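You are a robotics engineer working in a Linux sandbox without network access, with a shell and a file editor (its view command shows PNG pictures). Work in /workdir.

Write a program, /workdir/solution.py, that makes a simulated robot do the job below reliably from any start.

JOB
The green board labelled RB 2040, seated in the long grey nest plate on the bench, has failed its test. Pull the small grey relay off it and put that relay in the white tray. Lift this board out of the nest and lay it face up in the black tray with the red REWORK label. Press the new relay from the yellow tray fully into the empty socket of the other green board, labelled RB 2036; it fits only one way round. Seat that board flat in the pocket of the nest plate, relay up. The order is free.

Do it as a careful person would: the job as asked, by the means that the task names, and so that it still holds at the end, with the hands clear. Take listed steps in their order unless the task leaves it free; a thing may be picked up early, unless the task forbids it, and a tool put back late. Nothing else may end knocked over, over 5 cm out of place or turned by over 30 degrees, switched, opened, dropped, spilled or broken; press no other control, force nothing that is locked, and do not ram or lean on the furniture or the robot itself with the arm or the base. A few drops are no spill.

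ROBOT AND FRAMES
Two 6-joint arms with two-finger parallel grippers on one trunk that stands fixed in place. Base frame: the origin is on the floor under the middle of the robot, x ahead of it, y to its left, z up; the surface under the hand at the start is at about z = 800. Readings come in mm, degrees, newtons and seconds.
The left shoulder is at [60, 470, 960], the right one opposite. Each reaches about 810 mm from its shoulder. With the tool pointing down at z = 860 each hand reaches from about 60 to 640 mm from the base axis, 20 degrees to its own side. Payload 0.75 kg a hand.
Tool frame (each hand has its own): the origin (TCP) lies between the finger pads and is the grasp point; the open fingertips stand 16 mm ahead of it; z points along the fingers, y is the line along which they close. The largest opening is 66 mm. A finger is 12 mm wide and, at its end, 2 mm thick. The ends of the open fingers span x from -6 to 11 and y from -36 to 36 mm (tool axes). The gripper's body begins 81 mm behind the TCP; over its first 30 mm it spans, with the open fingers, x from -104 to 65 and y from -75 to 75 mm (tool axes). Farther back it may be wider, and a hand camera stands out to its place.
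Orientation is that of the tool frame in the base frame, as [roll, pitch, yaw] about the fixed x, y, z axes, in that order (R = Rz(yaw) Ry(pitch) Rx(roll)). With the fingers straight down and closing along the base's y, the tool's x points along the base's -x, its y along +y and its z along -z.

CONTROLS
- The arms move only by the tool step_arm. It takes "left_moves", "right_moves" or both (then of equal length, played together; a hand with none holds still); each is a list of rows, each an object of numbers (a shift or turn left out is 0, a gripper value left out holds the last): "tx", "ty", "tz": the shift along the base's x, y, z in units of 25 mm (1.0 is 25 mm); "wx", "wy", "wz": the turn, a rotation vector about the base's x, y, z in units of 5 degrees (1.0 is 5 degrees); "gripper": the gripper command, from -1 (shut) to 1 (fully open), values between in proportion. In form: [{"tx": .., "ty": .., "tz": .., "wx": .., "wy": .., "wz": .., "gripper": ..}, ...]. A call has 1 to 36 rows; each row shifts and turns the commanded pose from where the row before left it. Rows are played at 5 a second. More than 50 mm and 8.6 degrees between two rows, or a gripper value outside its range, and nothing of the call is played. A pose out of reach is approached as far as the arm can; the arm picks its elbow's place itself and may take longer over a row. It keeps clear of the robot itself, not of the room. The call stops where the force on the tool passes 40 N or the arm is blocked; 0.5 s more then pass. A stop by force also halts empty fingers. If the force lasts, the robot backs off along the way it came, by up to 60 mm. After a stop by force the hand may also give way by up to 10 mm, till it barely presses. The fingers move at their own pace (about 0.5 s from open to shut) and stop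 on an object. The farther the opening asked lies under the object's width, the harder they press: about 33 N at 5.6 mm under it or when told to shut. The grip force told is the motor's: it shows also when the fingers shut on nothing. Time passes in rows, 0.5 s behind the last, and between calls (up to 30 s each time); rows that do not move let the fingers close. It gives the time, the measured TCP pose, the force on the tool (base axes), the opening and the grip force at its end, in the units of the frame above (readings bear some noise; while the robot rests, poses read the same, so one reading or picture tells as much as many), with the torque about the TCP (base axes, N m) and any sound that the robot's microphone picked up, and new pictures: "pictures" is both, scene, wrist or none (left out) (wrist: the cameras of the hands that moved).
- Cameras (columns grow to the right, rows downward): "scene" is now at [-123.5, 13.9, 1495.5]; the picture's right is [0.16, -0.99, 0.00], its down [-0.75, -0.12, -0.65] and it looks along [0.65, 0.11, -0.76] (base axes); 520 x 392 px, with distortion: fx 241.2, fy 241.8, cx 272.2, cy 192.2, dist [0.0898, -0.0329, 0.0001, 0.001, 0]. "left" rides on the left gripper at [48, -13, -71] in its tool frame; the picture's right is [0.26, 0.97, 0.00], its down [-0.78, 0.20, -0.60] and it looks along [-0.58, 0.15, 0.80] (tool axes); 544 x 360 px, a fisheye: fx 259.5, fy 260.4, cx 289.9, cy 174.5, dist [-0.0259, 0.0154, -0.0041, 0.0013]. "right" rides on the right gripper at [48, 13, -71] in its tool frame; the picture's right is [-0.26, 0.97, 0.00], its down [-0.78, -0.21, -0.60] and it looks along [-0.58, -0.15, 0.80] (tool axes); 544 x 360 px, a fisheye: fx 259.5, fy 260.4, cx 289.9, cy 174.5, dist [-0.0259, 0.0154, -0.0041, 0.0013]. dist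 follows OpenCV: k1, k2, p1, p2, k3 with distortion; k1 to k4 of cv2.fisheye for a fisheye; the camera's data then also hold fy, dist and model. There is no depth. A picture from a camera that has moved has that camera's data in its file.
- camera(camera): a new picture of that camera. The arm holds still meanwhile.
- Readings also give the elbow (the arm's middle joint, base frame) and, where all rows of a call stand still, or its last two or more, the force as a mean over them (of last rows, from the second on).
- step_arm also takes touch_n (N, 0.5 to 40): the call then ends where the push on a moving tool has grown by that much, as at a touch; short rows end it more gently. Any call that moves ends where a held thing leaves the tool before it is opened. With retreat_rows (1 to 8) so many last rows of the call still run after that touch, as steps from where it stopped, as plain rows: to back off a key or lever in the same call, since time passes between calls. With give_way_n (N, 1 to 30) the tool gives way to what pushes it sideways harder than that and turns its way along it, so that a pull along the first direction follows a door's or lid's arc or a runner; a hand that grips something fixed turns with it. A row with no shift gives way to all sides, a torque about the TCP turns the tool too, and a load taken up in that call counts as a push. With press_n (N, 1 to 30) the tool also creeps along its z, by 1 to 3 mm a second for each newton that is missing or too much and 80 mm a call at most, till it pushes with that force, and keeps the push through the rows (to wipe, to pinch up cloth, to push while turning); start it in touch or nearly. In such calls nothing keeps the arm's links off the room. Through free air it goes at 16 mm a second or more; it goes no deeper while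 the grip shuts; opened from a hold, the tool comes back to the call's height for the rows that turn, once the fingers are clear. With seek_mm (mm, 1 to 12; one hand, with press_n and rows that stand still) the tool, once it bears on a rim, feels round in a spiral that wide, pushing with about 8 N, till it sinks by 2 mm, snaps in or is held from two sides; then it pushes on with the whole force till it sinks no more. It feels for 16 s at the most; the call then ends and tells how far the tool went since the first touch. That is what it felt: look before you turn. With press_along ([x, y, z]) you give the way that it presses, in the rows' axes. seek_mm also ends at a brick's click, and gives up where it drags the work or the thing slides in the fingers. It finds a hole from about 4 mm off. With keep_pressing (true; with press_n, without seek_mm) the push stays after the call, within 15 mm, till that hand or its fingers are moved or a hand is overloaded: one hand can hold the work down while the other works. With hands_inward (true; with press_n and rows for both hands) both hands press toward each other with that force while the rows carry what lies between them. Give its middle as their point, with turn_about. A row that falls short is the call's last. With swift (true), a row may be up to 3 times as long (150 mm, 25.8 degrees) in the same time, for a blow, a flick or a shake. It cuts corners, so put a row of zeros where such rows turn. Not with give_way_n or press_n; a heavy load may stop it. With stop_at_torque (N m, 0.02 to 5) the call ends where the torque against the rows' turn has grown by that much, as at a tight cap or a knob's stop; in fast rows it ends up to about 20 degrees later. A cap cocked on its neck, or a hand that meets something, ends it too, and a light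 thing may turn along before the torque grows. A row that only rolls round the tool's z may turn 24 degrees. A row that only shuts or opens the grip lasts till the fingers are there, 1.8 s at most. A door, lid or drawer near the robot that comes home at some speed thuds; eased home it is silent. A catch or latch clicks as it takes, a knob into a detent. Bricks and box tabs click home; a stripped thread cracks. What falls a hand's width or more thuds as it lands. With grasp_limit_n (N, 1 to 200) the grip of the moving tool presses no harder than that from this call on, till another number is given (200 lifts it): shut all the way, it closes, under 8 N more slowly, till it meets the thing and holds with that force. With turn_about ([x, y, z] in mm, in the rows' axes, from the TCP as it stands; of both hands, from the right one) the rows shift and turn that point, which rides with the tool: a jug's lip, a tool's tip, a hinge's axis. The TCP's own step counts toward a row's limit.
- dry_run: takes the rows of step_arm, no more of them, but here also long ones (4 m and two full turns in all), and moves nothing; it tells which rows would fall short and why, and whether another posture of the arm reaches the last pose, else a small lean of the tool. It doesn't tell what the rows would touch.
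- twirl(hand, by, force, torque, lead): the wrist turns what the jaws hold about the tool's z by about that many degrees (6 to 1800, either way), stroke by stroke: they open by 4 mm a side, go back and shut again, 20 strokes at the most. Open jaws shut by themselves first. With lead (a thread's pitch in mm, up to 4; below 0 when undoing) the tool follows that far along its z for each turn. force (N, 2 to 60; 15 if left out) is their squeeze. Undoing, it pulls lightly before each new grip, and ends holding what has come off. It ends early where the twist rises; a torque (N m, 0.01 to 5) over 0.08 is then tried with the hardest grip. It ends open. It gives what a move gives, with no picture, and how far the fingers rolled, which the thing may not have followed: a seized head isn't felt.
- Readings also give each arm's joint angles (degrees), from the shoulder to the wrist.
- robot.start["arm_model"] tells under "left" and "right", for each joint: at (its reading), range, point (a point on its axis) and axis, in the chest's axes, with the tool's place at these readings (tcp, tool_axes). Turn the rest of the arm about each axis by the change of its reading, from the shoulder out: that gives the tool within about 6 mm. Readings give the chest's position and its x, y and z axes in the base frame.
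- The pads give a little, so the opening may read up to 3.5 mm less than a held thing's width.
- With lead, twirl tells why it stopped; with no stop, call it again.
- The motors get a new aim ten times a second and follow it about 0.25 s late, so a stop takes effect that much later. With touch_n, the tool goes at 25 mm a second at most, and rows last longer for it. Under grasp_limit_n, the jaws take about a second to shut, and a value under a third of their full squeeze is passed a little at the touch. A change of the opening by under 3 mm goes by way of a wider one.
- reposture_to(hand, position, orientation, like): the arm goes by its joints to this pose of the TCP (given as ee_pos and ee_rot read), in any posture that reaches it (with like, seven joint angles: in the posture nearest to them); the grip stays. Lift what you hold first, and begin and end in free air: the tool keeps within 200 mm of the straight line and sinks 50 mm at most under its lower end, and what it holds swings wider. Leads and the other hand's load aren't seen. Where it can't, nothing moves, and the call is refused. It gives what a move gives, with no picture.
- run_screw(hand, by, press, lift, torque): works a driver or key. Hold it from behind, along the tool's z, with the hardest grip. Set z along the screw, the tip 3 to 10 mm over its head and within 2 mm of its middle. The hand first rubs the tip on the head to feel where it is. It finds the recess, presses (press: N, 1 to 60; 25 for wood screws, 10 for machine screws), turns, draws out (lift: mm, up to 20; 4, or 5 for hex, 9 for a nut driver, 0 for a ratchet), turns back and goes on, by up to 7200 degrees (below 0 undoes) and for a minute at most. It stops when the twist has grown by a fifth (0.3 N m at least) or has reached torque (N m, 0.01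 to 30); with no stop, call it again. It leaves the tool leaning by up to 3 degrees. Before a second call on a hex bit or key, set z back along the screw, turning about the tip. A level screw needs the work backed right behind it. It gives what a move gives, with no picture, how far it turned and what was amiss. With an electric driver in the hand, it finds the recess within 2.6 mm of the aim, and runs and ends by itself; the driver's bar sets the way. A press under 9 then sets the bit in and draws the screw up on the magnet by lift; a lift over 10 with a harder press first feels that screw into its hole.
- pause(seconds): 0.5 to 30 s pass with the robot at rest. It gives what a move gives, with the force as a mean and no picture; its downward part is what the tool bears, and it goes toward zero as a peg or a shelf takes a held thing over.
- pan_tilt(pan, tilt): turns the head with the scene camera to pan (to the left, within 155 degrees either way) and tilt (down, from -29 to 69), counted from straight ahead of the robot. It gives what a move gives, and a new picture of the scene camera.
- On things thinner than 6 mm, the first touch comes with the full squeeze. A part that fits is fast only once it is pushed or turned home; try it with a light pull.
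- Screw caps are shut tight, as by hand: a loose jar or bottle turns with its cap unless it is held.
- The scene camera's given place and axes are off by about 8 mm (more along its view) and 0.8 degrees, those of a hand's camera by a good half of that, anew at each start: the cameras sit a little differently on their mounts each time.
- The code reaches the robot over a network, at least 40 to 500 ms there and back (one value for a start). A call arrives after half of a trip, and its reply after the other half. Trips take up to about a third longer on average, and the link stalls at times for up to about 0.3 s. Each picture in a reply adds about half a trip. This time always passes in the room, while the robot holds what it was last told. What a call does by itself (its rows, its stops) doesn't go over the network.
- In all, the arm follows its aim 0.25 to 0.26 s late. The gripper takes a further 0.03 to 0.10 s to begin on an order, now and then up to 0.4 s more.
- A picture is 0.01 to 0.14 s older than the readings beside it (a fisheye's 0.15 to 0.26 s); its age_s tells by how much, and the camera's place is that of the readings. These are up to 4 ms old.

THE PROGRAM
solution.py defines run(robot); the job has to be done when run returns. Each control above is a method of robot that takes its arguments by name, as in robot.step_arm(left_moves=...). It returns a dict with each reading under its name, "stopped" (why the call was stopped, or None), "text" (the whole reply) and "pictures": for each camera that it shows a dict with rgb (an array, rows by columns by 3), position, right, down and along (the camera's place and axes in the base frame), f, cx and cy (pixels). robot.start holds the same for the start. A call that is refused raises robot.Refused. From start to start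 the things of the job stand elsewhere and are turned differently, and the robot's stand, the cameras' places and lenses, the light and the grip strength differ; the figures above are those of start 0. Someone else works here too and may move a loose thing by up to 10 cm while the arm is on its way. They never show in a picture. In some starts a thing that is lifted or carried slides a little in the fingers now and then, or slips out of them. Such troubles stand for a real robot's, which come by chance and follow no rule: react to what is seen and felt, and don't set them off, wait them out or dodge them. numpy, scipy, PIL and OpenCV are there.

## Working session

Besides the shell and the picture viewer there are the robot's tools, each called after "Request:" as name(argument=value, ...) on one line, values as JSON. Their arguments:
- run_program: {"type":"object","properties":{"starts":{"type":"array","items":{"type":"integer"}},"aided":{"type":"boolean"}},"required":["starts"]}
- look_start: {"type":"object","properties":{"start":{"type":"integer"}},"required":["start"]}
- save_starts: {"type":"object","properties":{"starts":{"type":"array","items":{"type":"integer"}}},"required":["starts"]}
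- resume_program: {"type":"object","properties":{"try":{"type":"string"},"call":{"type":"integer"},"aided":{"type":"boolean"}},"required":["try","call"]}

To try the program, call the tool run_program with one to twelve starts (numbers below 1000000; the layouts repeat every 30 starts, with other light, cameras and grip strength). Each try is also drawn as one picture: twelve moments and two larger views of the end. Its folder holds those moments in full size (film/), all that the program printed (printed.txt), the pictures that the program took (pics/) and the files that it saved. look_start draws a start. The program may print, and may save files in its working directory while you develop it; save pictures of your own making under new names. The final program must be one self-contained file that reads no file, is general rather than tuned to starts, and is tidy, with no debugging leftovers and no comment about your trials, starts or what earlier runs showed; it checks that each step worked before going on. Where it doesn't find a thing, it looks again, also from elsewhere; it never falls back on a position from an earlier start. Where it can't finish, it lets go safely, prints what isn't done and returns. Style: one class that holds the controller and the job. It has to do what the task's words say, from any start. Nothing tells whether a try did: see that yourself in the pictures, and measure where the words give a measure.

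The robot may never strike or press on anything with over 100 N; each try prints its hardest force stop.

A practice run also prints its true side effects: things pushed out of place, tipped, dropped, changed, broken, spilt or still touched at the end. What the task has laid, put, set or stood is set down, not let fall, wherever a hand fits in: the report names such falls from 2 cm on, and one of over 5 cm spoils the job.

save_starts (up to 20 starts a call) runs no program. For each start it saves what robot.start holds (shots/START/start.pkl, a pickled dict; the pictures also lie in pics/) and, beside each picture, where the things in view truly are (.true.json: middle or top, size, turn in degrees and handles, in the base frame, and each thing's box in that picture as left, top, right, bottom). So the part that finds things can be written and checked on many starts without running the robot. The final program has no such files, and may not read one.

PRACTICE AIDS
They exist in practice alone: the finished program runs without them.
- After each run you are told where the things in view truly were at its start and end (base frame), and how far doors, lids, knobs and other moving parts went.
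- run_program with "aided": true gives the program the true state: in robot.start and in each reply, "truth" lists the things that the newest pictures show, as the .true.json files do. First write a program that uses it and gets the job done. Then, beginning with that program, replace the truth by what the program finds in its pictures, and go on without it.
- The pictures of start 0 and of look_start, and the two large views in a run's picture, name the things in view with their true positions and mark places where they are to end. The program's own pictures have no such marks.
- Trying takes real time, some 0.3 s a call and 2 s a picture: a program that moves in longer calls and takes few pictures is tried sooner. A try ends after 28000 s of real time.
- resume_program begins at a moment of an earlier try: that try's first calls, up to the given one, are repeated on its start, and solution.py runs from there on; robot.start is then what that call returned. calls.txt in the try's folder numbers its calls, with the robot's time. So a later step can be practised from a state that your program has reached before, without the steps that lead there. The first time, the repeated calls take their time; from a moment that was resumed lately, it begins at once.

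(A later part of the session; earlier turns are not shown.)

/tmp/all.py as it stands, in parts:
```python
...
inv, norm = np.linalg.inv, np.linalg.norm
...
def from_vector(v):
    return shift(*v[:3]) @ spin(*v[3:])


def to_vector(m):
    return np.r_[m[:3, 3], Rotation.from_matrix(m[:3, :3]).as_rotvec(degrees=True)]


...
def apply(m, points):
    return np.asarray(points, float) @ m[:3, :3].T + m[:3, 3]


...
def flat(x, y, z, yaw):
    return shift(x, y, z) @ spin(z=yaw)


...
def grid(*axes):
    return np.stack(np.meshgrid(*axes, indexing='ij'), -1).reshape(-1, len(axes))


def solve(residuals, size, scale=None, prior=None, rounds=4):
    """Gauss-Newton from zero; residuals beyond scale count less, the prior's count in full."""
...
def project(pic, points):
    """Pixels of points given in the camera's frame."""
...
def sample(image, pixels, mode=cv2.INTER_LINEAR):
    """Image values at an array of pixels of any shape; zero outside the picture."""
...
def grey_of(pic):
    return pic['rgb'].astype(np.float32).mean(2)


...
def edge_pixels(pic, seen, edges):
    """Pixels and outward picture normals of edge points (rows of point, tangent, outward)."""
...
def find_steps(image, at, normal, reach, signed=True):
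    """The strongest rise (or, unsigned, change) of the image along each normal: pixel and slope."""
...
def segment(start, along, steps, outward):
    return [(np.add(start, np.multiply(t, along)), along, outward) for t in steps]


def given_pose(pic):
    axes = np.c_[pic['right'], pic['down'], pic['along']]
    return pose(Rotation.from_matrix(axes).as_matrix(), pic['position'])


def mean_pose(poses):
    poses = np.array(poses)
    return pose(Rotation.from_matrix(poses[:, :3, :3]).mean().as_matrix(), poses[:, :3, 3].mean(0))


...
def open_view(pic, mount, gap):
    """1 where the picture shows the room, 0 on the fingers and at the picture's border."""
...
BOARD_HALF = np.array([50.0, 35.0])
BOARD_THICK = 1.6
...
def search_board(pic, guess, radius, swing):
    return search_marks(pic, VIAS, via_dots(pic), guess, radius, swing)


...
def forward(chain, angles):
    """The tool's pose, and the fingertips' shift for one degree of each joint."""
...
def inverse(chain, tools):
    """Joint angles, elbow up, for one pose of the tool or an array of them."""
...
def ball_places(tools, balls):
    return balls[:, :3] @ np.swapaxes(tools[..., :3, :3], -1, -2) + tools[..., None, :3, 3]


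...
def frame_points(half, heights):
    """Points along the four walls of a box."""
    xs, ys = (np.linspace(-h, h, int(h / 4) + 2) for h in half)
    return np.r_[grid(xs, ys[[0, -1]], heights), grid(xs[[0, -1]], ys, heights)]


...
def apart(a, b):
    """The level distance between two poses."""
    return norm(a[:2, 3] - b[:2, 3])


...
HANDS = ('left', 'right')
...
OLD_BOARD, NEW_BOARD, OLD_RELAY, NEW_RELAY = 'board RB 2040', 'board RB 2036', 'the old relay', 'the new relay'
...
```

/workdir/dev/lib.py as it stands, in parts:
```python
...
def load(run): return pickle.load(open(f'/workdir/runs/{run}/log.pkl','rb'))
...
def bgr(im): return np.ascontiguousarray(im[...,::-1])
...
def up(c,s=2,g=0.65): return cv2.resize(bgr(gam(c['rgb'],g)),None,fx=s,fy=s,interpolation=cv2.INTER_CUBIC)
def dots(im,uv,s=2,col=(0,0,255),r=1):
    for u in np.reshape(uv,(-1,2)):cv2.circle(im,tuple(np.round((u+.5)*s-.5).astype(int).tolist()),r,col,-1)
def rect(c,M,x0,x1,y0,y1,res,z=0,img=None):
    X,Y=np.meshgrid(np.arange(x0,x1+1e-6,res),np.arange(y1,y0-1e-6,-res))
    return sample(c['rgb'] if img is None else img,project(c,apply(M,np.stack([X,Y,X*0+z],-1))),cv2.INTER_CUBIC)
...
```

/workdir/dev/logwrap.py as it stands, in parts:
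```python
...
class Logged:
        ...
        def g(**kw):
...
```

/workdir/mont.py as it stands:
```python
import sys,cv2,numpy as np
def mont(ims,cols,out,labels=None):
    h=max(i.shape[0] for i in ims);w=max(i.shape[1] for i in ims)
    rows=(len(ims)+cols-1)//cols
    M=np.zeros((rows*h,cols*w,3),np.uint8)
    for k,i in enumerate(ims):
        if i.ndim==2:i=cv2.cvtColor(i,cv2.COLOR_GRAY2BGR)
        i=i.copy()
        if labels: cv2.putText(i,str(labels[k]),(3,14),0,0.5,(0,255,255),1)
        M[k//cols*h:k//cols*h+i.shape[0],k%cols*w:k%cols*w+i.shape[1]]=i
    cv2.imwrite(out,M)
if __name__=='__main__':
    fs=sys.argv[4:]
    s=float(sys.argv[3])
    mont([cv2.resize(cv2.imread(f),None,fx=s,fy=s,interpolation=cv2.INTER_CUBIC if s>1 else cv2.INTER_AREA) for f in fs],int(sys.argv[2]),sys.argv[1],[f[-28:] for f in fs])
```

```bash
cd /workdir; ls runs | tail -8; ls runs/015_start0; tail -60 runs/015_start0/dbg.txt | cut -c1-200; cat dev/t_nest.py
```

```text
011_start9
012_start0
012_start19
013_start9
014_start9
015_start0
015_start19
015_start3
calls.txt
dbg.txt
film
film.png
log.pkl
pics
printed.txt
solution.py
102 see left NB  -> True (283.2,306.3,801.1 y89.9 t0.0)
102 relay_offset left -> [-0.3 -0.   4.4  0.3 -0.   0.3] 
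103    TRUE relay 285 324 809 90 1
103 NOTE heard snap
103 move left H(279.1,325.2,808.8 y-90 p16 r-0) 1.50 ->  [-0.2  0.5  1.3  0.2  0.1  0.1] F [0 0 7]
104 see_load left ->  (279.1,324.3,814.7 y90.1 t0.5) H(1.2,0.1,-4.6 y180 p16 r-0) 11.30
104 see left NB  -> True (283.0,306.6,801.1 y90.0 t0.0)
104 relay_offset left -> [-0.2 -0.1 -0.3  0.5 -0.3  0.1] 
107    TRUE NB 290 306 812 91 1
107 move left H(279.0,325.8,818.5 y-90 p16 r-1) 3 ->  [ 1.2 -0.7 -2.   0.2  0.2  0.4] F [ 6 -3 -5]
108 see_load left ->  (280.5,324.1,821.3 y90.4 t0.8) H(1.2,0.1,-4.7 y180 p16 r-0) 11.30
108 see left NB  -> True (284.9,306.0,807.6 y90.4 t0.0)
108 relay_offset left -> [-0.1 -0.1 -0.2  0.4  0.4  0. ] 
109    TRUE NB 292 305 806 90 0
109    TRUE relay 288 323 809 90 0
109 move left H(280.8,324.9,806.9 y-90 p17 r-1) 3 ->  [ 1.3 -0.3  3.2 -0.  -0.1 -0. ] F [-4  2 16]
112 move left H(282.4,324.4,830.6 y-90 p17 r-1) 5 ->  [ 0.9 -0.  -1.5  0.1  0.2  0.1] F [ 2 -2 -4]
113 move left H(283.3,324.4,859.1 y-90 p17 r-1) 15 ->  [ 1.3 -0.3 -0.4  0.1  0.2  0.4] F [ 2 -1 -3]
113 let_go left ->  
114 see left NB  -> True (286.1,305.3,801.3 y90.1 t0.0)
114 fit_new_relay  ->  
114 plan_carry NB .. -> left H(18.0,4.0,7.9 y90 p8 r0) (494.8,113.3,810.9 y90.2 t0.0) True 
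115 travel left H(484.4,172.4,865.0 y-80 p0 r0) 66.00 ->  [-1.3  0.3 -0.3  0.2  0.1  0.1] F [-3  2  0]
116 see left nest  -> True (493.2,117.0,816.3 y89.7 t0.0)
117 travel left H(489.3,135.0,869.2 y180 p8 r0) 66.00 ->  [ 0.9 -0.4  1.5  0.2 -0.2  0.2] F [ 13 -11   1]
118 see left nest -> True (495.1,115.5,817.6 y90.3 t0.0)
119 travel left H(491.1,133.5,845.4 y-180 p8 r0) 66.00 ->  [-1.8  0.8 -5.   0.5  0.4 -0.1] F [-2  2 -2]
120 see left nest -> True (494.9,115.2,816.4 y90.2 t0.0)
121 travel left H(282.1,323.3,854.2 y-180 p8 r0) 44.00 ->  [ 1.4 -0.8  1.2 -0.1 -0.3  0.1] F [ 2  0 -3]
122 see left NB -> True (285.6,305.7,801.7 y90.2 t0.0)
123 move left H(281.6,323.7,822.5 y-180 p8 r0) 10 ->  [ 0.3 -0.2 -0.3 -0.2 -0.  -0.2] F [-2  1 -1]
124 see left NB -> True (285.8,306.0,801.7 y90.2 t0.0)
125 move left H(281.7,323.9,809.5 y-180 p8 r-0) 4 ->  [-0.5  1.   1.4 -0.1  0.1  0. ] F [ 2 -2  0]
126 nudge left [ 0.5 -1.  -1.4] ->  H(281.6,323.8,810.4 y-180 p8 r0)
127 pick left NB H(18.0,4.0,7.9 y90 p8 r0) ->  26.80
128    TRUE NB 292 305 857 90 0
128    TRUE relay 288 323 861 90 0
128 move left H(281.8,323.6,861.7 y-180 p8 r0) 8 ->  [0.4 0.3 0.2 0.2 0.1 0.1] F [ 5 -2 -6]
129    TRUE NB 498 112 853 90 1
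129    TRUE relay 494 130 857 90 1
129 move left H(490.7,133.1,861.7 y-180 p8 r0) 25 ->  [-2.  -1.7 -3.6  0.3  0.4  0.1] F [ 0 -1  0]
130 see_load left ->  (492.8,114.0,849.3 y90.2 t0.5) H(18.1,4.1,8.8 y90 p8 r0) 26.80
131    TRUE NB 498 115 833 90 1
131    TRUE relay 494 133 837 90 1
131 move left H(490.7,133.3,841.2 y-180 p8 r0) 6 ->  [-2.4  1.2 -2.8  0.2  0.3 -0.1] F [-4  4 -2]
132 see_load left ->  (492.7,117.0,829.7 y90.1 t0.4) H(18.1,4.1,8.8 y90 p8 r0) 26.80
133    TRUE NB 500 114 829 90 0
133    TRUE relay 496 132 833 90 0
133 move left H(490.7,133.3,834.2 y-180 p8 r0) 3 ->  [-0.1  0.1  0.1  0.2  0.1 -0.1] F [-6  5 -3]
134    TRUE NB 501 113 817 90 3
134    TRUE relay 497 131 821 90 3
134 move left H(490.7,133.3,821.2 y-180 p8 r0) 2 ->  [ 1.1 -1.3  0.7  0.  -0.2 -0.2] F [ 14 -12   3]
135 see_load left ->  (496.3,114.4,813.6 y89.9 t3.4) H(18.1,4.3,8.6 y90 p4 r0) 26.80
138 move left H(492.7,131.8,842.9 y180 p8 r0) 5 ->  [ 0.7 -1.2  3.1 -0.2 -0.3  0.1] F [-5  5 -5]
139 move left H(493.4,130.6,876.0 y180 p8 r0) 15 ->  [ 0.5 -0.9  3.6 -0.2 -0.4 -0. ] F [ 6 -3 -2]
139 let_go left ->  
140 see left NB  -> True (496.6,114.1,813.5 y89.9 t3.7)
140 seat_new_board  ->  
142 travel left H(250.0,450.0,1000.0 y0 p0 r0) ->  [ 2.4  1.5  0.6 -0.4 -1.2 -0.4] F [ 8 -1  1]
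142 make_safe  ->  
from lib import *
def dark(pic):
    light=-np.log(pic['rgb'][...,2].astype(np.float32)+40)
    r=blur(light,1.8)-blur(light,3.6)
    j,i=np.nonzero((r==cv2.dilate(r,np.ones((5,5))))&(r>0.05)&(pic['open']>0))
    dx, dy = (r[j, i + 1] - r[j, i - 1]) / 2, (r[j + 1, i] - r[j - 1, i]) / 2
    xx, yy = r[j, i + 1] + r[j, i - 1] - 2 * r[j, i], r[j + 1, i] + r[j - 1, i] - 2 * r[j, i]
    return np.c_[i-dx/xx,j-dy/yy],r[j,i]
for run,N in (('011_start9',flat(455,10,800,90)),('012_start19',flat(504.5,-181,800,90.2)),('012_start0',flat(495.5,113.4,800,90.2))):
  L=load(run)
  for k,o in enumerate(L):
    for h in HANDS:
      if h in o.get('pictures',{}) and k>0:
        st=o['state'];st=pickle.loads(st) if isinstance(st,bytes) else L[-1]['state']
        if h not in st['mount']: continue
        c=dict(o['pictures'][h]);prev=[p for p in L[:k] if h+'_ee_pos' in p][-1];ch=arm_chain(L[0]['arm_model'][h],np.array([0,0,960.]))
        C=forward(ch,inverse(ch,tool(prev,h))+st['offsets'][h])[0]@st['mount'][h];c['open']=open_view(c,st['mount'][h],prev[h+'_finger_gap'])
        d,r=dark(c);p=on_plane(c,inv(N)@C,d,6);m=(abs(p)<(46,27)).all(1)
        if m.sum()>25:
            p=p[m];print(run,k,h,m.sum(),len(d),'resp',r[m].min(),r[m].max(),'dist',norm((inv(N)@C)[:3,3]))
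            p=p[np.argsort(p[:,1])]
            for row in np.split(p,np.flatnonzero(np.diff(p[:,1])>4)+1): print('  y %.1f'%row[:,1].mean(),np.sort(row[:,0]).round(1))
```

```bash
cd /workdir/dev; cat > /tmp/a.py <<'E'
import sys;sys.path.insert(0,'/workdir/dev')
from lib import *
L=load('015_start0')
ims=[]
for k in (118,120,132,135):
    c=L[k]['pictures']['left'];ims.append(up(c,1.6,0.7))
cv2.imwrite('/workdir/view/a.png',np.vstack([np.hstack(ims[:2]),np.hstack(ims[2:])]))
E
python /tmp/a.py; for s in 19 3; do echo; grep -n "fit_new_relay" -A45 ../runs/015_start$s/dbg.txt | grep -v "TRUE relay" | cut -d- -f2- | cut -c1-150; done
```

```text
>  
174 plan_carry NB .. -> right H(18.0,4.0,7.9 y-90 p-8 r0) (505.8,-181.7,811.9 y91.0 t0.0) True 
176 travel left H(250.0,450.0,1000.0 y0 p0 r0) ->  [ 4.9  2.1  4.7 -0.9 -1.2 -0. ] F [ 2 -1  0]
177 travel right H(249.4,3.6,865.0 y40 p0 r0) 66.00 ->  [-4.  -1.5 -3.2 -0.6 -0.2  0. ] F [0 2 1]
178 see right NB  -> True (301.9,43.6,801.1 y141.4 t0.0)
178 plan_carry NB .. -> right H(18.0,4.0,8.5 y-90 p-16 r0) (505.8,-181.7,811.9 y91.0 t0.0) True 
179 travel right H(482.9,-201.0,865.0 y40 p0 r0) 66.00 ->  [-0.4 -0.4  0.1 -0.  -0.1  0.4] F [2 2 0]
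180 see right nest  -> True (503.6,-180.3,814.5 y90.1 t0.0)
181 travel right H(499.5,-162.3,868.0 y0 p-16 r0) 66.00 ->  [ 2.   0.9 -0.8  0.1 -0.1 -0.2] F [ 0  0 -2]
182 see right nest -> True (503.5,-176.8,814.3 y89.4 t0.0)
183 travel right H(499.7,-158.8,842.8 y-1 p-16 r-0) 66.00 ->  [ 0.1  0.2  0.4 -0.2 -0.1 -0.1] F [ 4  3 -1]
184 see right nest -> True (502.9,-176.5,813.7 y89.4 t0.0)
185 travel right H(285.3,51.7,854.6 y51 p-16 r0) 44.00 ->  [-1.8 -0.4 -0.6  0.1 -0.   0. ] F [-1 -6 -3]
186 see right NB -> True (301.5,44.0,801.4 y141.4 t0.0)
187 move right H(285.0,52.1,822.9 y51 p-16 r-0) 10 ->  [ 0.3  0.5 -1.5 -0.2  0.2 -0.1] F [4 9 1]
188 see right NB -> True (301.6,44.6,801.3 y141.3 t0.0)
189 move right H(285.1,52.8,809.8 y51 p-16 r-0) 4 ->  [-0.1 -1.3 -0.4 -0.2  0.1 -0. ] F [-4 -8 -2]
190 nudge right [0.1 1.3 0.4] ->  H(286.3,54.5,812.3 y51 p-16 r0)
191 pick right NB H(18.0,4.0,8.5 y-90 p-16 r0) ->  26.70
192    TRUE NB 294 41 858 142 0
192 move right H(286.6,54.3,863.9 y51 p-16 r0) 8 ->  [-0.4 -2.   0.2 -0.  -0.1  0. ] F [ 1  4 -2]
193    TRUE NB 496 -177 861 89 0
193 move right H(501.2,-158.3,863.9 y-1 p-16 r0) 25 ->  [ 1.4 -1.7  1.8 -0.1 -0.2 -0.3] F [-6 -5 -2]
194 see_load right ->  (503.8,-177.6,854.8 y89.1 t0.2) H(18.1,1.0,11.0 y-90 p-17 r0) 26.70
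195    TRUE NB 497 -175 834 90 0
195 move right H(502.1,-158.4,840.7 y-1 p-17 r0) 6 ->  [ 1.2  0.4 -1.   0.1  0.1 -0.2] F [ 0 -3 -2]
196 see_load right ->  (504.4,-176.0,828.7 y89.2 t0.0) H(18.1,0.9,11.0 y-90 p-17 r0) 26.70
197    TRUE NB 497 -175 829 90 0
197 move right H(502.1,-158.4,833.7 y-1 p-17 r0) 3 ->  [ 0.8  0.6  0.   0.1 -0.1  0.1] F [2 1 0]
198 nudge right [-0.9 -0.6 -0. ] ->  H(502.6,-158.1,833.3 y-1 p-17 r0)
199    TRUE NB 497 -175 819 90 0
199 move right H(502.1,-158.4,820.7 y-1 p-17 r0) 2 ->  [ 1.4  1.1  3.6  0.3 -0.4  0.1] F [-2  0  2]
200 see_load right ->  (504.6,-175.1,813.3 y89.4 t0.4) H(18.1,1.0,11.0 y-90 p-17 r1) 26.70
203 move right H(504.5,-157.5,844.9 y-1 p-17 r1) 5 ->  [ 0.1 -0.1  0.  -0.  -0.1  0.1] F [ 4  3 -3]
204 move right H(504.7,-157.6,874.9 y-0 p-17 r1) 15 ->  [-0.1 -0.4 -0.4 -0.1 -0.   0.2] F [7 6 0]
204 let_go right ->  
205 see right NB  -> True (505.0,-175.4,813.2 y89.4 t0.0)
205 seat_new_board  ->  
206 travel right H(250.0,-450.0,1000.0 y0 p0 r0) ->  [-1.  -1.7  3.4  0.3 -0.2  0.4] F [ 1 -1 -5]
206 make_safe  ->  

>  
110 plan_carry NB .. -> left H(18.0,4.0,9.8 y90 p32 r-0) (505.7,27.8,813.0 y91.0 t0.0) True 
111 travel left H(475.7,79.8,865.0 y-60 p-14 r0) 66.00 ->  [ 0.7 -1.1 -2.9  0.1  0.1  0.1] F [-2  1 -3]
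112 see left nest  -> True (500.2,29.3,815.1 y90.2 t0.0)
113 travel left H(496.1,47.3,869.8 y-180 p32 r0) 66.00 ->  [-0.6 -0.8  2.1  0.3 -0.2  0.1] F [ 7 -8  0]
114 see left nest -> False (500.2,29.3,815.1 y90.2 t0.0)
115 travel left H(496.1,47.3,844.8 y-180 p32 r0) 66.00 ->  [-1.9  0.4 -0.1  0.2  0.2 -0.3] F [-3  5 -2]
116 see left nest -> False (500.2,29.3,815.1 y90.2 t0.0)
118 travel left H(302.2,165.3,854.9 y-22 p32 r0) 44.00 ->  [ 1.1 -1.  -2.  -0.4 -0.8  0.3] F [  9 -10  -2]
119 see left NB -> True (304.9,182.3,800.5 y-111.7 t0.0)
120 move left H(301.9,164.1,823.3 y-22 p32 r-0) 10 ->  [ 0.4 -0.   2.9 -0.  -0.2  0.3] F [ 5 -6  1]
121 see left NB -> True (305.3,182.5,800.6 y-111.7 t0.0)
122 move left H(302.4,164.3,810.4 y-22 p32 r-0) 4 ->  [0.3 1.6 0.1 0.3 0.  0. ] F [ 2 -3 -1]
123 nudge left [-0.3 -1.6 -0.1] ->  H(302.7,165.2,810.3 y-22 p32 r0)
124 pick left NB H(18.0,4.0,9.8 y90 p32 r-0) ->  26.90
125    TRUE NB 304 179 857 -112 0
125 move left H(302.7,165.2,862.7 y-21 p32 r0) 8 ->  [-0.1  0.6 -0.7 -0.  -0.1 -0.1] F [ 0 -1 -5]
126    TRUE NB 495 21 863 90 0
127 move left H(496.1,46.4,862.7 y-180 p32 r0) 25 ->  [ 0.4 -0.8  4.8 -0.1  0.   0.3] F [-4  8 -4]
128 see_load left ->  (499.3,27.9,858.3 y90.7 t0.3) H(18.1,3.3,9.5 y90 p32 r0) 26.90
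129    TRUE NB 495 22 830 90 1
129 move left H(496.9,47.4,840.6 y-180 p32 r0) 6 ->  [-0.2  0.4 -5.5  0.8  0.5 -0.1] F [-4  4 -1]
130 see_load left ->  (499.6,29.6,825.1 y90.1 t0.9) H(18.1,3.2,9.5 y90 p32 r0) 26.90
131 move left H(496.9,47.4,833.6 y-180 p32 r0) 3 ->  [ 0.6 -0.6  0.5 -0.1 -0.2  0.1] F [ 3 -4 -2]
132    TRUE NB 497 22 830 90 0
132 nudge left [-0.7  0.6 -0.6] ->  H(497.6,47.1,834.2 y-179 p32 r0)
133    TRUE NB 495 22 829 90 0
133 nudge left [-0.9  0.3 -0.7] ->  H(496.6,47.4,833.8 y-180 p32 r0)
134    TRUE NB 496 21 819 89 0
134 move left H(496.9,47.4,820.6 y-180 p32 r0) 2 ->  [ 0.2 -0.5  3.  -0.1 -0.2 -0.4] F [-10  13  -2]
135 see_load left ->  (499.5,29.0,814.5 y90.0 t0.1) H(18.1,3.3,9.5 y90 p32 r0) 26.90
138 move left H(497.3,46.8,844.7 y180 p32 r0) 5 ->  [ 0.1 -0.8  2.5 -0.3 -0.1  0.1] F [ 11 -16  -1]
139 move left H(497.3,46.0,877.2 y-180 p32 r0) 15 ->  [ 1.   0.2  2.4  0.  -0.2  0.3] F [ 13 -17   0]
139 let_go left ->  
140 see left NB  -> True (499.1,28.0,812.7 y89.9 t0.0)
140 seat_new_board  ->  
142 travel left H(250.0,450.0,1000.0 y0 p0 r0) ->  [-1.1  0.6 -1.6  0.2 -0.7  0.5] F [ 9 -2  6]
142 make_safe  ->  
```

View /workdir/view/a.png

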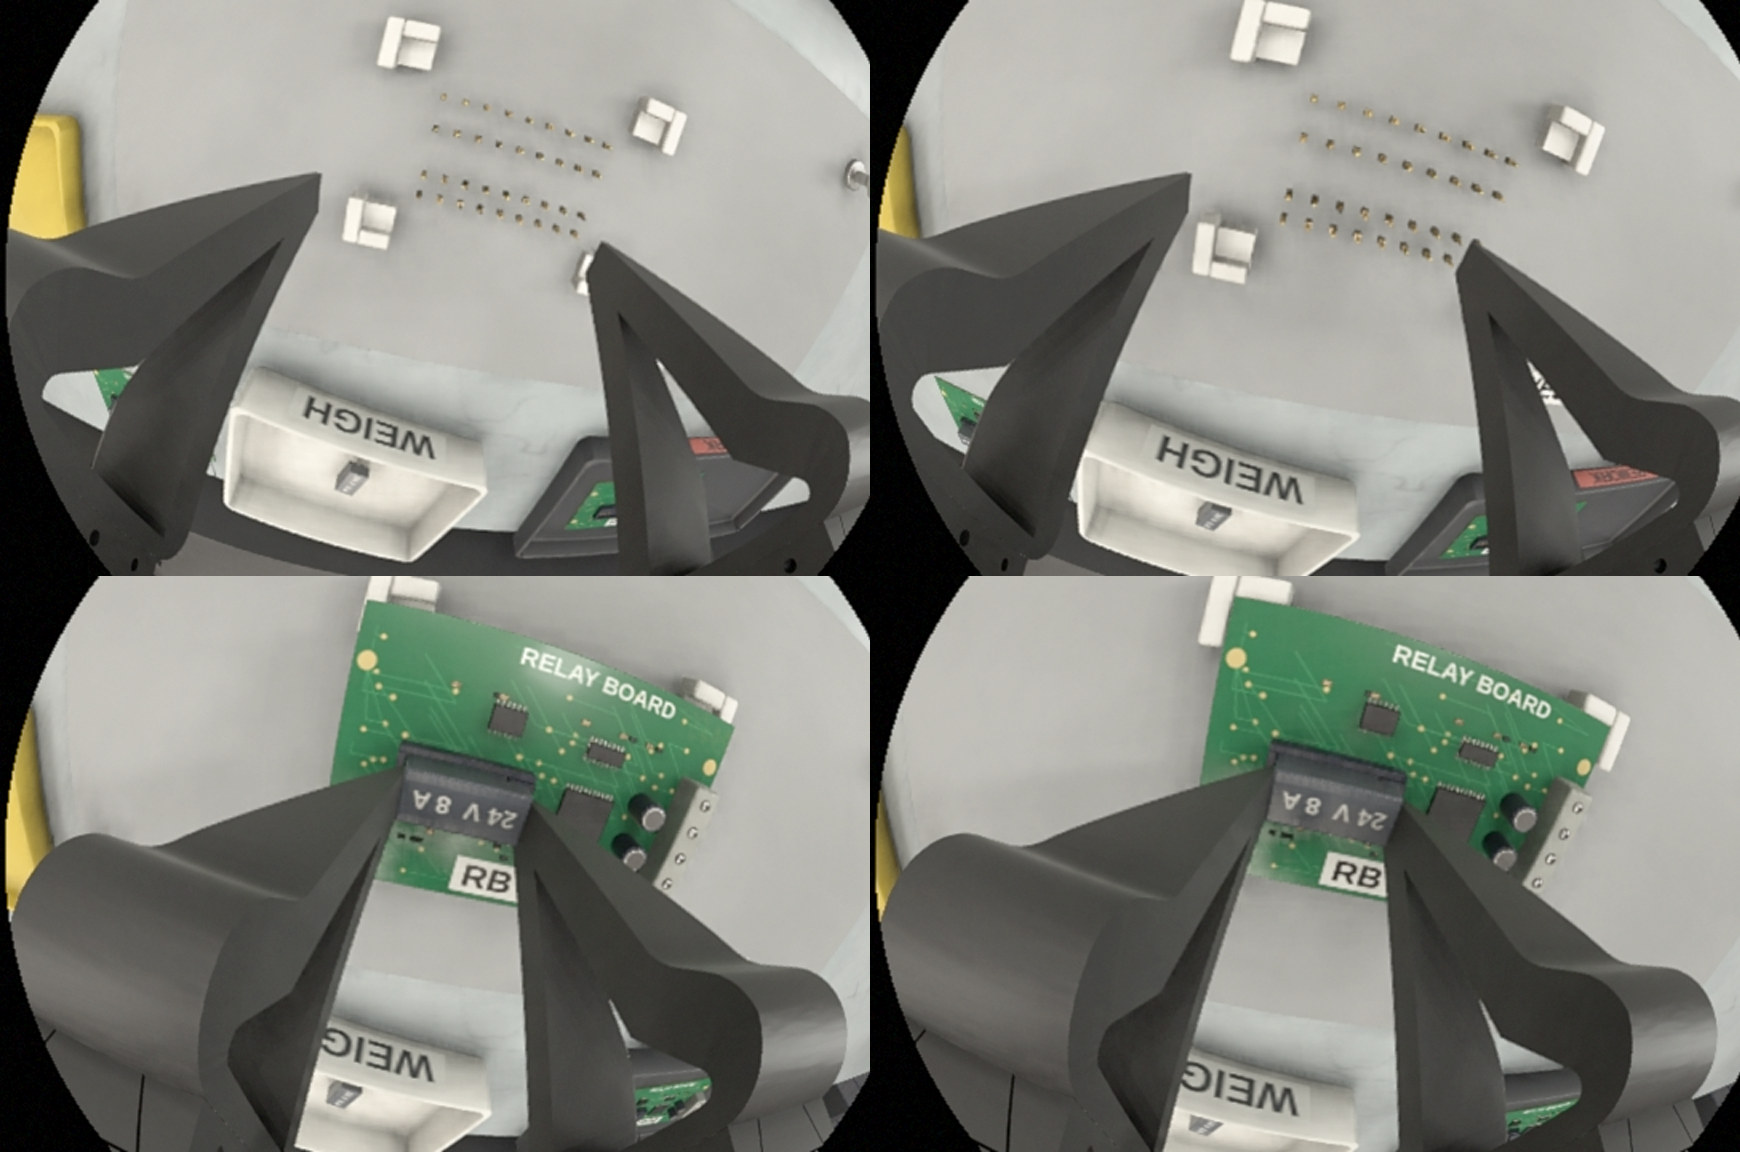

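```bash
cd /workdir/dev; cat >> lib.py <<'E'
def handpic(L,k,h=None):
    """picture k with pose/open from the job state after it"""
    o=L[k];h=h or [x for x in HANDS if x in o['pictures']][0];st=pickle.loads(L[min(k+1,len(L)-1)]['state'])
    c=dict(o['pictures'][h]);prev=[p for p in L[:k+1] if h+'_ee_pos' in p][-1]
    if h not in st['mount']: return None
    ch=st['chain'][h];read=given_pose(c)@inv(mean_pose(st['given'][h]))
    c['pose']=forward(ch,inverse(ch,read)+st['offsets'][h])[0]@st['mount'][h];c['open']=open_view(c,st['mount'][h],prev[h+'_finger_gap']);c['st']=st;c['hand']=h
    return c
E
cat > /tmp/a.py <<'E'
import sys;sys.path.insert(0,'/workdir/dev')
from lib import *
ims=[]
for run,ks in (('015_start0',(116,120)),('015_start19',(180,184))):
  L=load(run)
  for k in ks:
    c=handpic(L,k);N=c['st']['place']['nest'].copy();N[2,3]=800
    im=rect(c,inv(c['pose'])@N,-70,70,-50,50,0.17,z=15);im=bgr(im)
    for x in (-56,-51,51,56): cv2.line(im,(int((x+70)/.17),0),(int((x+70)/.17),999),(0,0,255))
    for y in (-41,-36,36,41): cv2.line(im,(0,int((50-y)/.17)),(999,int((50-y)/.17)),(0,0,255))
    ims.append(im)
cv2.imwrite('/workdir/view/a.png',np.vstack([np.hstack(ims[:2]),np.hstack(ims[2:])]))
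E
python /tmp/a.py; python - <<'E'
import json
t=json.load(open('/workdir/shots/0/pics/000_scene.true.json'))
for x in (t if isinstance(t,list) else t.get('things',t)):
    if 'nest' in str(x) or 'pocket' in str(x): print(x)
E
```

```text
{'name': 'grey nest pocket', 'top': [500.0, 112.0, 809.0], 'size': [102.0, 72.0], 'yaw': 90.0}
{'name': 'nest plate', 'centre': [500.0, 82.0, 812.0], 'size': [424.0, 200.0, 24.0], 'yaw': 90.0, 'tilt': 0, 'foot_top_z': [800.0, 824.0], 'box': [222, 164, 341, 216]}
```

View /workdir/view/a.png

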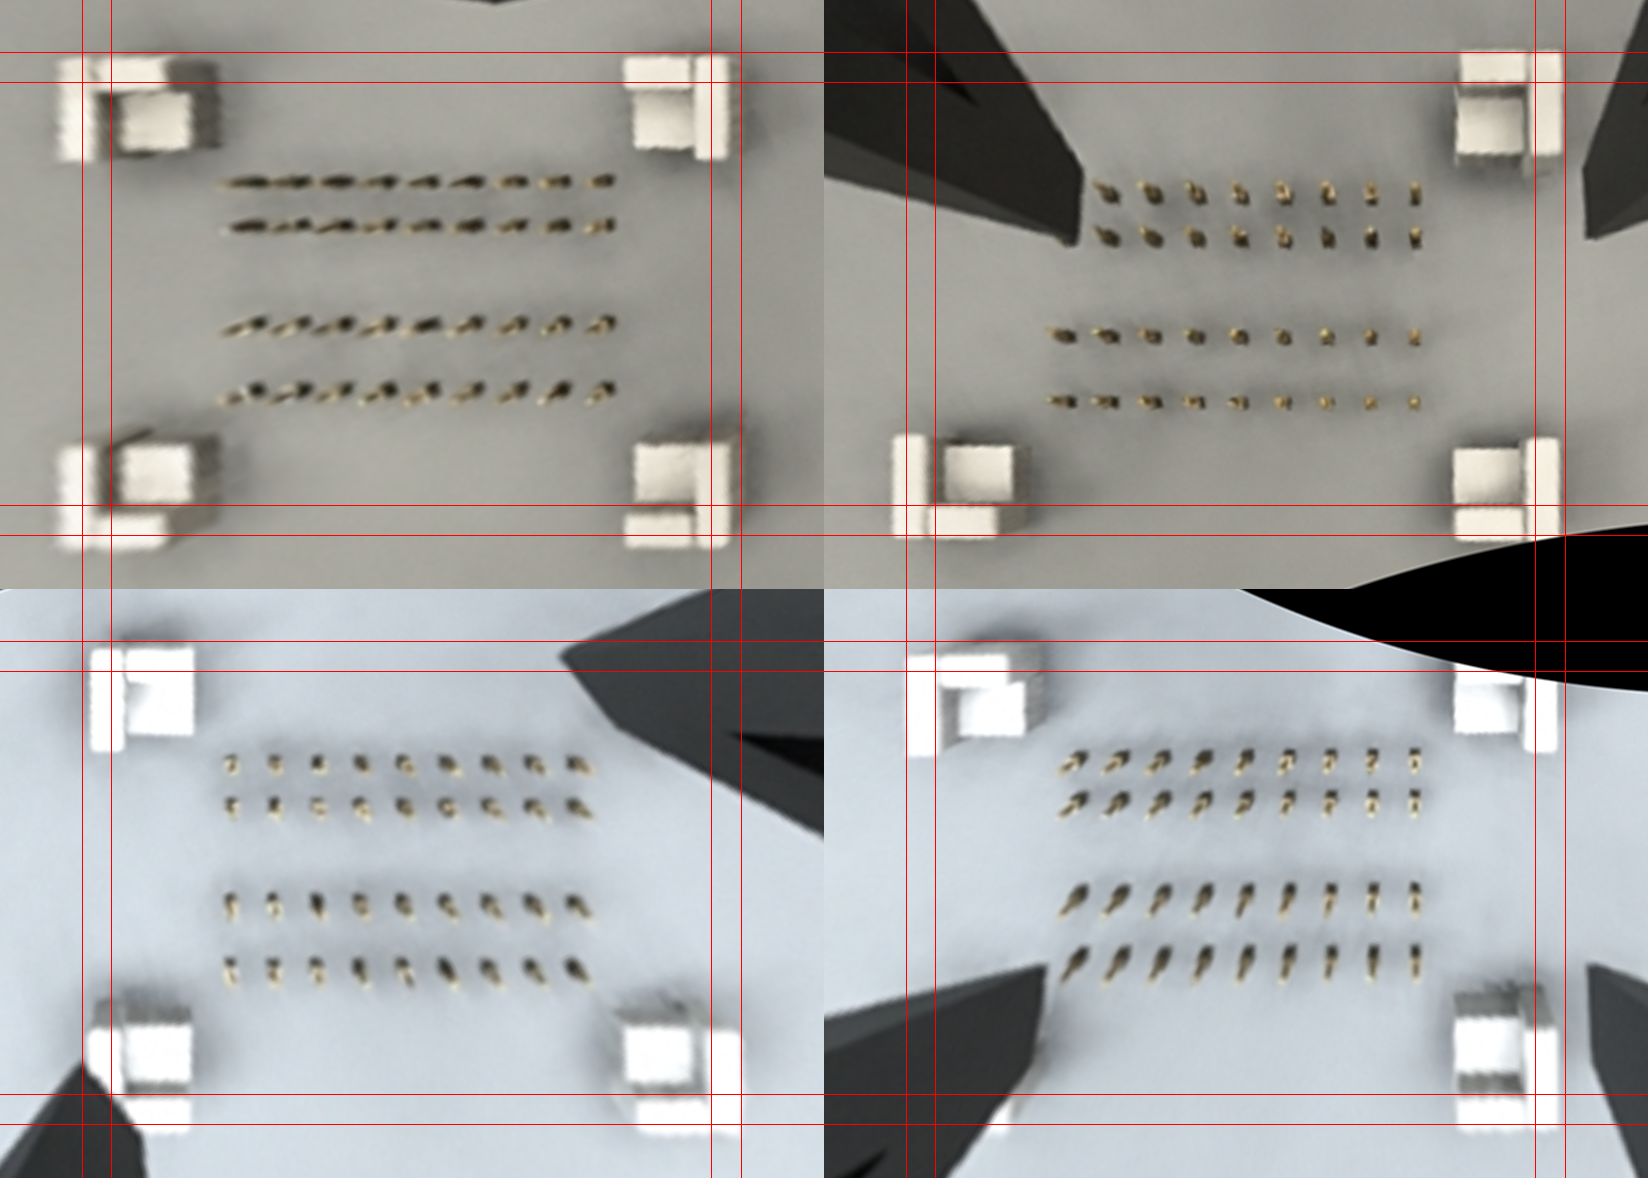

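```bash
cd /workdir/src; cat > c_nest.py <<'E'
# ---------------------------------------------------------------- the nest's pocket
# Nest frame: that of a board seated in the middle of the pocket.

GUIDE_TOP = 1.4
GUIDE = np.array([(56, 24), (56, 41), (40, 41), (40, 36), (51, 36), (51, 24)], float)    # outline of a corner guide


def guide_edges():
    """The outlines of the tops of the four corner guides."""
    rows = []
    for a, b in zip(GUIDE, np.roll(GUIDE, -1, 0)):
        x, y = (b - a) / norm(b - a)
        rows += segment((*a, GUIDE_TOP), (x, y, 0), np.arange(1.25, norm(b - a) - 1, 1.25), (y, -x, 0))
    return np.concatenate([np.array(rows) * mirror for mirror in grid((1, -1), (1, -1), [1])])


def beside_board(pic):
    """The part of a picture that neither the fingers nor a board that was found in it hide."""
    mask = pic['open'].copy()
    if 'board' in pic:
        outline = project(pic, apply(pic['board'], frame_points(BOARD_HALF + 0.3, (0, -BOARD_THICK))))
        terminals = project(pic, apply(pic['board'], grid((-48, -38), (-18, 18), (0, 10))))
        for points in (outline, terminals):
            cv2.fillConvexPoly(mask, cv2.convexHull(np.round(points).astype(np.int32)), 0)
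    return cv2.erode(mask, np.ones((3, 3)))


def fit_guides(pic, guess, radius, rise):
    """The pocket's pose in the camera's frame, from the white guides; also how many edge points agree along x and y."""
    edges, shown, grey = guide_edges(), beside_board(pic), grey_of(pic)
    _, normal = edge_pixels(pic, guess, edges)
    across = np.arange(-radius, radius + 0.1, 0.75)
    trials = np.array([flat(*trial) for trial in grid(across, across, np.linspace(-rise, rise, 2 * int(rise / 1.5) + 1), (-1, 0, 1))])
    at = project(pic, ball_places(guess @ trials, edges[:, 0]))
    contrast = np.tanh((sample(grey, at - 2.5 * normal) - sample(grey, at + 2.5 * normal)) / 25)
    seen = guess @ trials[(contrast * sample(shown, at + 2 * normal) * sample(shown, at - 2 * normal)).sum(1).argmax()]
    for reach in (3, 1.5):
        at, normal = edge_pixels(pic, seen, edges)
        step, slope = find_steps(grey, at, -normal, reach)
        used = (slope > 4) & (sample(shown, step) > 0.99)

        def misses(v):
            return ((project(pic, apply(seen @ from_vector(v), edges[used, 0])) - step[used]) * normal[used]).sum(1)

        seen = seen @ from_vector(solve(
            misses, 6, reach / 3, lambda v: to_vector(inv(guess) @ seen @ from_vector(v)) / [radius, radius, rise / 4, 0.1, 0.1, 1]))
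    return seen, abs(edges[used][abs(misses(np.zeros(6))) < 1, 2, :2]).sum(0)


E
cd ../dev; cat > t_nest.py <<'E'
from lib import *
data=[]
for run in sorted(glob.glob('../runs/01[2-5]*')):
  run=os.path.basename(run);L=load(run)
  for k,o in enumerate(L):
    if k and any(h in o.get('pictures',{}) for h in HANDS) and isinstance(o.get('state'),bytes):
        c=handpic(L,k)
        if c is None or 'nest' not in c['st']['place']: continue
        st=c['st'];N=st['place']['nest'];g=inv(c['pose'])@N
        if norm(g[:3,3])>190 or g[2,3]/norm(g[:3,3])<0.7: continue
        if OLD_BOARD in st['place'] and apart(st['place'][OLD_BOARD],N)<15 and not st['held']:
            b,n=search_board(c,inv(c['pose'])@st['place'][OLD_BOARD],8,5)
            if n<15: continue
            c['board']=b;t=time.time();s,cnt=fit_guides(c,b,3,3);print(run,k,'OB',n,to_vector(inv(b)@s),cnt,'%.2f'%(time.time()-t));data.append((c,s))
        elif 'seat_new_board' in o['stack']:
            if c['hand'] in st['held']: c['board']=inv(st['mount'][c['hand']])@st['held'][c['hand']]['pose']
            elif apart(st['place'][NEW_BOARD],N)<15: c['board']=search_board(c,inv(c['pose'])@st['place'][NEW_BOARD],8,5)[0]
            N=N.copy();N[2,3]=811;g=inv(c['pose'])@N
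            t=time.time();s,cnt=fit_guides(c,g,6,3);print(run,k,'N',(c['pose']@s)[:3,3],cnt,'%.2f'%(time.time()-t),to_vector(inv(s)@c['board']) if 'board' in c else '');data.append((c,s))
pickle.dump(data,open('/tmp/nest.pkl','wb'))
E
python t_nest.py
```

```text
012_start0 7 OB 30 [ 0.33  2.17  2.61 -0.12 -0.06  0.08] [52. 49.] 0.05
012_start0 9 OB 34 [ 1.96  0.28  2.59 -0.05  0.01 -0.04] [51. 60.] 0.04
012_start0 11 OB 38 [ 0.03 -0.78  2.99  0.06  0.    0.02] [52. 70.] 0.04
012_start0 14 OB 29 [-0.09  1.82  2.   -0.08 -0.05  0.16] [53. 43.] 0.04
012_start0 16 OB 30 [-0.05  1.73  1.09 -0.11 -0.01 -0.08] [46. 29.] 0.04
012_start19 7 OB 32 [ 0.5   1.66  2.73 -0.13 -0.05  0.03] [63. 66.] 0.04
012_start19 9 OB 32 [-0.97  0.67  2.65 -0.08  0.   -0.14] [46. 41.] 0.04
012_start19 11 OB 36 [-0.6  -1.44  3.18  0.07 -0.06  0.11] [42. 44.] 0.04
012_start19 13 OB 26 [-2.67  0.65  2.5  -0.   -0.05 -0.31] [ 8. 32.] 0.04
012_start19 15 OB 18 [ 0.22 -1.1   0.05 -0.    0.    0.12] [3. 4.] 0.04Traceback (most recent call last):
  File "/workdir/dev/t_nest.py", line 4, in <module>
    run=os.path.basename(run);L=load(run)
                                ~~~~^^^^^
  File "/workdir/dev/lib.py", line 7, in load
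    def load(run): return pickle.load(open(f'/workdir/runs/{run}/log.pkl','rb'))
                                      ~~~~^^^^^^^^^^^^^^^^^^^^^^^^^^^^^^^^^^^^^
FileNotFoundError: [Errno 2] No such file or directory: '/workdir/runs/013_start9/log.pkl'
```

```bash
cd /workdir/dev; sed -i "s#glob.glob('../runs/01\[2-5\]\*')#[os.path.dirname(p) for p in glob.glob('../runs/01[2-9]*/log.pkl')]#" t_nest.py; sed -i 's/^GUIDE_TOP = 1.4/GUIDE_TOP = 4.4/' ../src/c_nest.py; python t_nest.py
```

```text
012_start0 7 OB 30 [ 0.32  2.34 -0.13 -0.08 -0.09  0.11] [51. 46.] 0.05
012_start0 9 OB 34 [ 2.03  0.34 -0.24 -0.04 -0.04 -0.04] [52. 55.] 0.05
012_start0 11 OB 38 [ 0.05 -0.79  0.1   0.06 -0.01  0.01] [52. 71.] 0.05
012_start0 14 OB 29 [-0.12  1.9  -0.89 -0.05 -0.06  0.19] [53. 43.] 0.04
012_start0 16 OB 30 [-0.04  1.77 -1.87 -0.14 -0.02 -0.03] [47. 32.] 0.05
012_start19 7 OB 32 [ 0.5   1.68 -0.18 -0.13 -0.07  0.03] [59. 66.] 0.05
012_start19 9 OB 32 [-1.09  0.8  -0.11 -0.05  0.   -0.05] [37. 41.] 0.04
012_start19 11 OB 36 [-0.62 -1.44  0.29  0.08 -0.04  0.1 ] [40. 44.] 0.04
012_start19 13 OB 26 [-3.06  0.73  0.22  0.01 -0.01 -0.4 ] [ 9. 28.] 0.04
012_start19 15 OB 18 [ 0.18  0.76 -0.03  0.   -0.    0.02] [3. 4.] 0.04
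015_start0 7 OB 30 [ 0.28  2.38 -0.14 -0.06 -0.08  0.26] [45. 54.] 0.05
015_start0 9 OB 33 [ 1.94  0.31 -0.32 -0.03 -0.01 -0.03] [53. 59.] 0.04
015_start0 11 OB 38 [ 0.07 -0.72  0.01  0.07 -0.    0.01] [53. 73.] 0.04
015_start0 13 OB 30 [ 1.77  0.17 -0.33  0.    0.01  0.18] [22. 34.] 0.04
015_start0 15 OB 29 [ 1.97  0.31 -0.8  -0.02  0.09  0.09] [30. 35.] 0.05
015_start0 116 N [494.13 115.13 812.05] [79. 84.] 0.15 
015_start0 118 N [495.52 114.21 812.13] [60. 63.] 0.12 
015_start0 120 N [495.11 114.01 811.58] [54. 52.] 0.12 
015_start0 130 N [495.54 114.28 811.8 ] [ 5. 18.] 0.12 [-0.3   2.77 37.53  0.19 -0.44  0.34]
015_start0 132 N [495.35 114.18 811.73] [ 8. 24.] 0.12 [ 2.83  2.67 17.98  0.35 -0.22  0.  ]
015_start0 135 N [495.47 114.1  811.34] [23. 16.] 0.12 [ 0.25 -0.86  2.26 -3.37  0.16 -0.12]
015_start0 140 N [495.29 114.   812.56] [24. 32.] 0.11 [ 0.1  -1.27  0.92 -3.76 -0.04 -0.1 ]
015_start19 7 OB 33 [ 0.4   1.66 -0.32 -0.16  0.   -0.01] [59. 67.] 0.04
015_start19 9 OB 33 [-1.12  0.87 -0.12 -0.07  0.02 -0.05] [36. 45.] 0.04
015_start19 11 OB 36 [-0.66 -1.45  0.35  0.05 -0.02  0.15] [34. 39.] 0.04
015_start19 14 OB 27 [ 0.62  1.97 -0.4  -0.06  0.05 -0.05] [36. 40.] 0.04
015_start19 16 OB 24 [ 0.36  1.75 -1.37 -0.02 -0.02 -0.17] [22. 20.] 0.04
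015_start19 39 OB 32 [-0.52  2.77 -2.74  0.16  0.    0.66] [28. 43.] 0.04
015_start19 41 OB 32 [-0.48  2.81 -2.64  0.15  0.01  0.64] [25. 43.] 0.04
015_start19 43 OB 33 [-0.41  2.97 -2.24  0.16  0.01  0.64] [27. 46.] 0.04
015_start19 45 OB 33 [ 0.12  2.96 -1.32  0.13 -0.    0.72] [35. 26.] 0.04
015_start19 47 OB 32 [-0.38  2.78 -2.53  0.15 -0.01  0.66] [22. 45.] 0.04
015_start19 49 OB 34 [-0.16  2.83 -2.02  0.15  0.01  0.64] [20. 45.] 0.04
015_start19 51 OB 30 [-0.13  2.95 -2.03  0.18  0.02  0.71] [30. 44.] 0.04
015_start19 53 OB 27 [-0.55  3.46 -2.25  0.07 -0.01  1.66] [30. 28.] 0.04
015_start19 55 OB 24 [-0.04  3.09 -0.99  0.   -0.01  0.78] [19. 17.] 0.04
015_start19 180 N [ 505.13 -179.19  809.56] [33. 40.] 0.14 
015_start19 182 N [ 505.74 -177.84  809.53] [36. 56.] 0.13 
015_start19 184 N [ 505.37 -177.7   809.28] [40. 43.] 0.12 
015_start19 194 N [ 505.47 -176.21  811.52] [18. 18.] 0.12 [-1.43  1.63 43.25  0.08  0.15 -0.59]
015_start19 196 N [ 505.22 -175.91  811.26] [ 5. 17.] 0.12 [-0.08  0.85 17.46  0.04 -0.01 -0.44]
015_start19 200 N [ 505.54 -177.38  809.06] [21. 15.] 0.12 [ 2.25  0.94  4.22  0.32  0.2  -0.29]
015_start19 205 N [ 505.4  -177.34  810.37] [36. 39.] 0.12 [ 1.96  0.4   2.79  0.29  0.17 -0.1 ]
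015_start3 7 OB 21 [ 1.6   3.23 -0.04 -0.   -0.01  0.1 ] [21. 25.] 0.04
015_start3 11 OB 21 [ 0.23  3.13 -0.63 -0.27  0.04  0.04] [54. 55.] 0.04
015_start3 13 OB 30 [0.75 0.1  0.48 0.   0.02 0.01] [50. 32.] 0.04
015_start3 15 OB 27 [ 0.86 -0.03 -0.31  0.02  0.02 -0.06] [43. 38.] 0.04
015_start3 112 N [502.02  27.48 810.78] [56. 59.] 0.14 
015_start3 114 N [503.22  26.27 811.33] [60. 64.] 0.11 
015_start3 116 N [503.81  26.45 810.88] [60. 63.] 0.10 
015_start3 128 N [500.19  29.33 811.  ] [0. 0.] 0.10 [-1.39  0.86 47.27  0.27 -0.01  0.46]
015_start3 130 N [504.24  26.1  810.59] [15. 29.] 0.11 [ 3.56  4.61 14.48  0.44 -0.8  -0.4 ]
015_start3 135 N [503.56  26.57 810.72] [24. 40.] 0.10 [ 2.49  3.99  3.76  0.14  0.03 -0.63]
015_start3 140 N [503.87  25.82 810.58] [34. 47.] 0.11 [ 2.22  4.72  2.16 -1.21  0.07 -0.72]
```

```bash
cd /workdir/dev; cat > /tmp/a.py <<'E'
import sys;sys.path.insert(0,'/workdir/dev')
from lib import *
D=pickle.load(open('/tmp/nest.pkl','rb'))
E=guide_edges();A=abs(E[:,0,:2])
ax=abs(E[:,2,:2]).argmax(1);val=A[np.arange(len(A)),ax]
keys=sorted(set(zip(ax,val)));idx=np.array([keys.index(k) for k in zip(ax,val)])
obs=[];ims=[]
for c,s in D:
    if 'board' in c and not c['st']['held'] and OLD_BOARD in c['st']['plugged']:
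        at,n=edge_pixels(c,s,E);step,sl=find_steps(grey_of(c),at,-n,2);u=(sl>5)&(sample(beside_board(c),step)>.99)
        if u.sum()>60 and norm(to_vector(inv(c['board'])@s)[5])<0.5:
            obs.append((c,c['board'],u,step,n))
def res(p):
    P=E[:,0]+E[:,2]*p[idx][:,None]+[p[7],p[8],p[6]]
    return np.concatenate([((project(c,apply(b,P[u]))-st[u])*n[u]).sum(1) for c,b,u,st,n in obs])
r=least_squares(res,np.zeros(9),loss='soft_l1',f_scale=.5);print(keys,r.x,np.median(abs(r.fun)),len(obs))
p=r.x;P=E[:,0]+E[:,2]*p[idx][:,None]+[p[7],p[8],p[6]]
for c,b,u,st,n in obs[0:3]+obs[5:7]+obs[-3:-2]:
    row=[]
    for x,y in ((1,1),(1,-1),(-1,1),(-1,-1)):
        im=up(c,5,1);dots(im,project(c,apply(b,P)),5,(0,0,255),1);dots(im,st[u],5,(255,0,0),1);dots(im,project(c,apply(b,frame_points(BOARD_HALF,[0]))),5,(0,255,255),2)
        q=(project(c,apply(b,(48*x,33*y,3)))*5).astype(int);row.append(cv2.getRectSubPix(im,(280,280),tuple(map(float,q))))
    ims.append(np.vstack(row))
cv2.imwrite('/workdir/view/a.png',np.hstack(ims))
E
python /tmp/a.py
```

```text
[(np.int64(0), np.float64(40.0)), (np.int64(0), np.float64(51.0)), (np.int64(0), np.float64(56.0)), (np.int64(1), np.float64(24.0)), (np.int64(1), np.float64(36.0)), (np.int64(1), np.float64(41.0))] [ 0.32 -0.64  1.35 -0.53 -0.63  1.31 -3.23 -0.16 -0.05] 0.1663371718072082 19
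```

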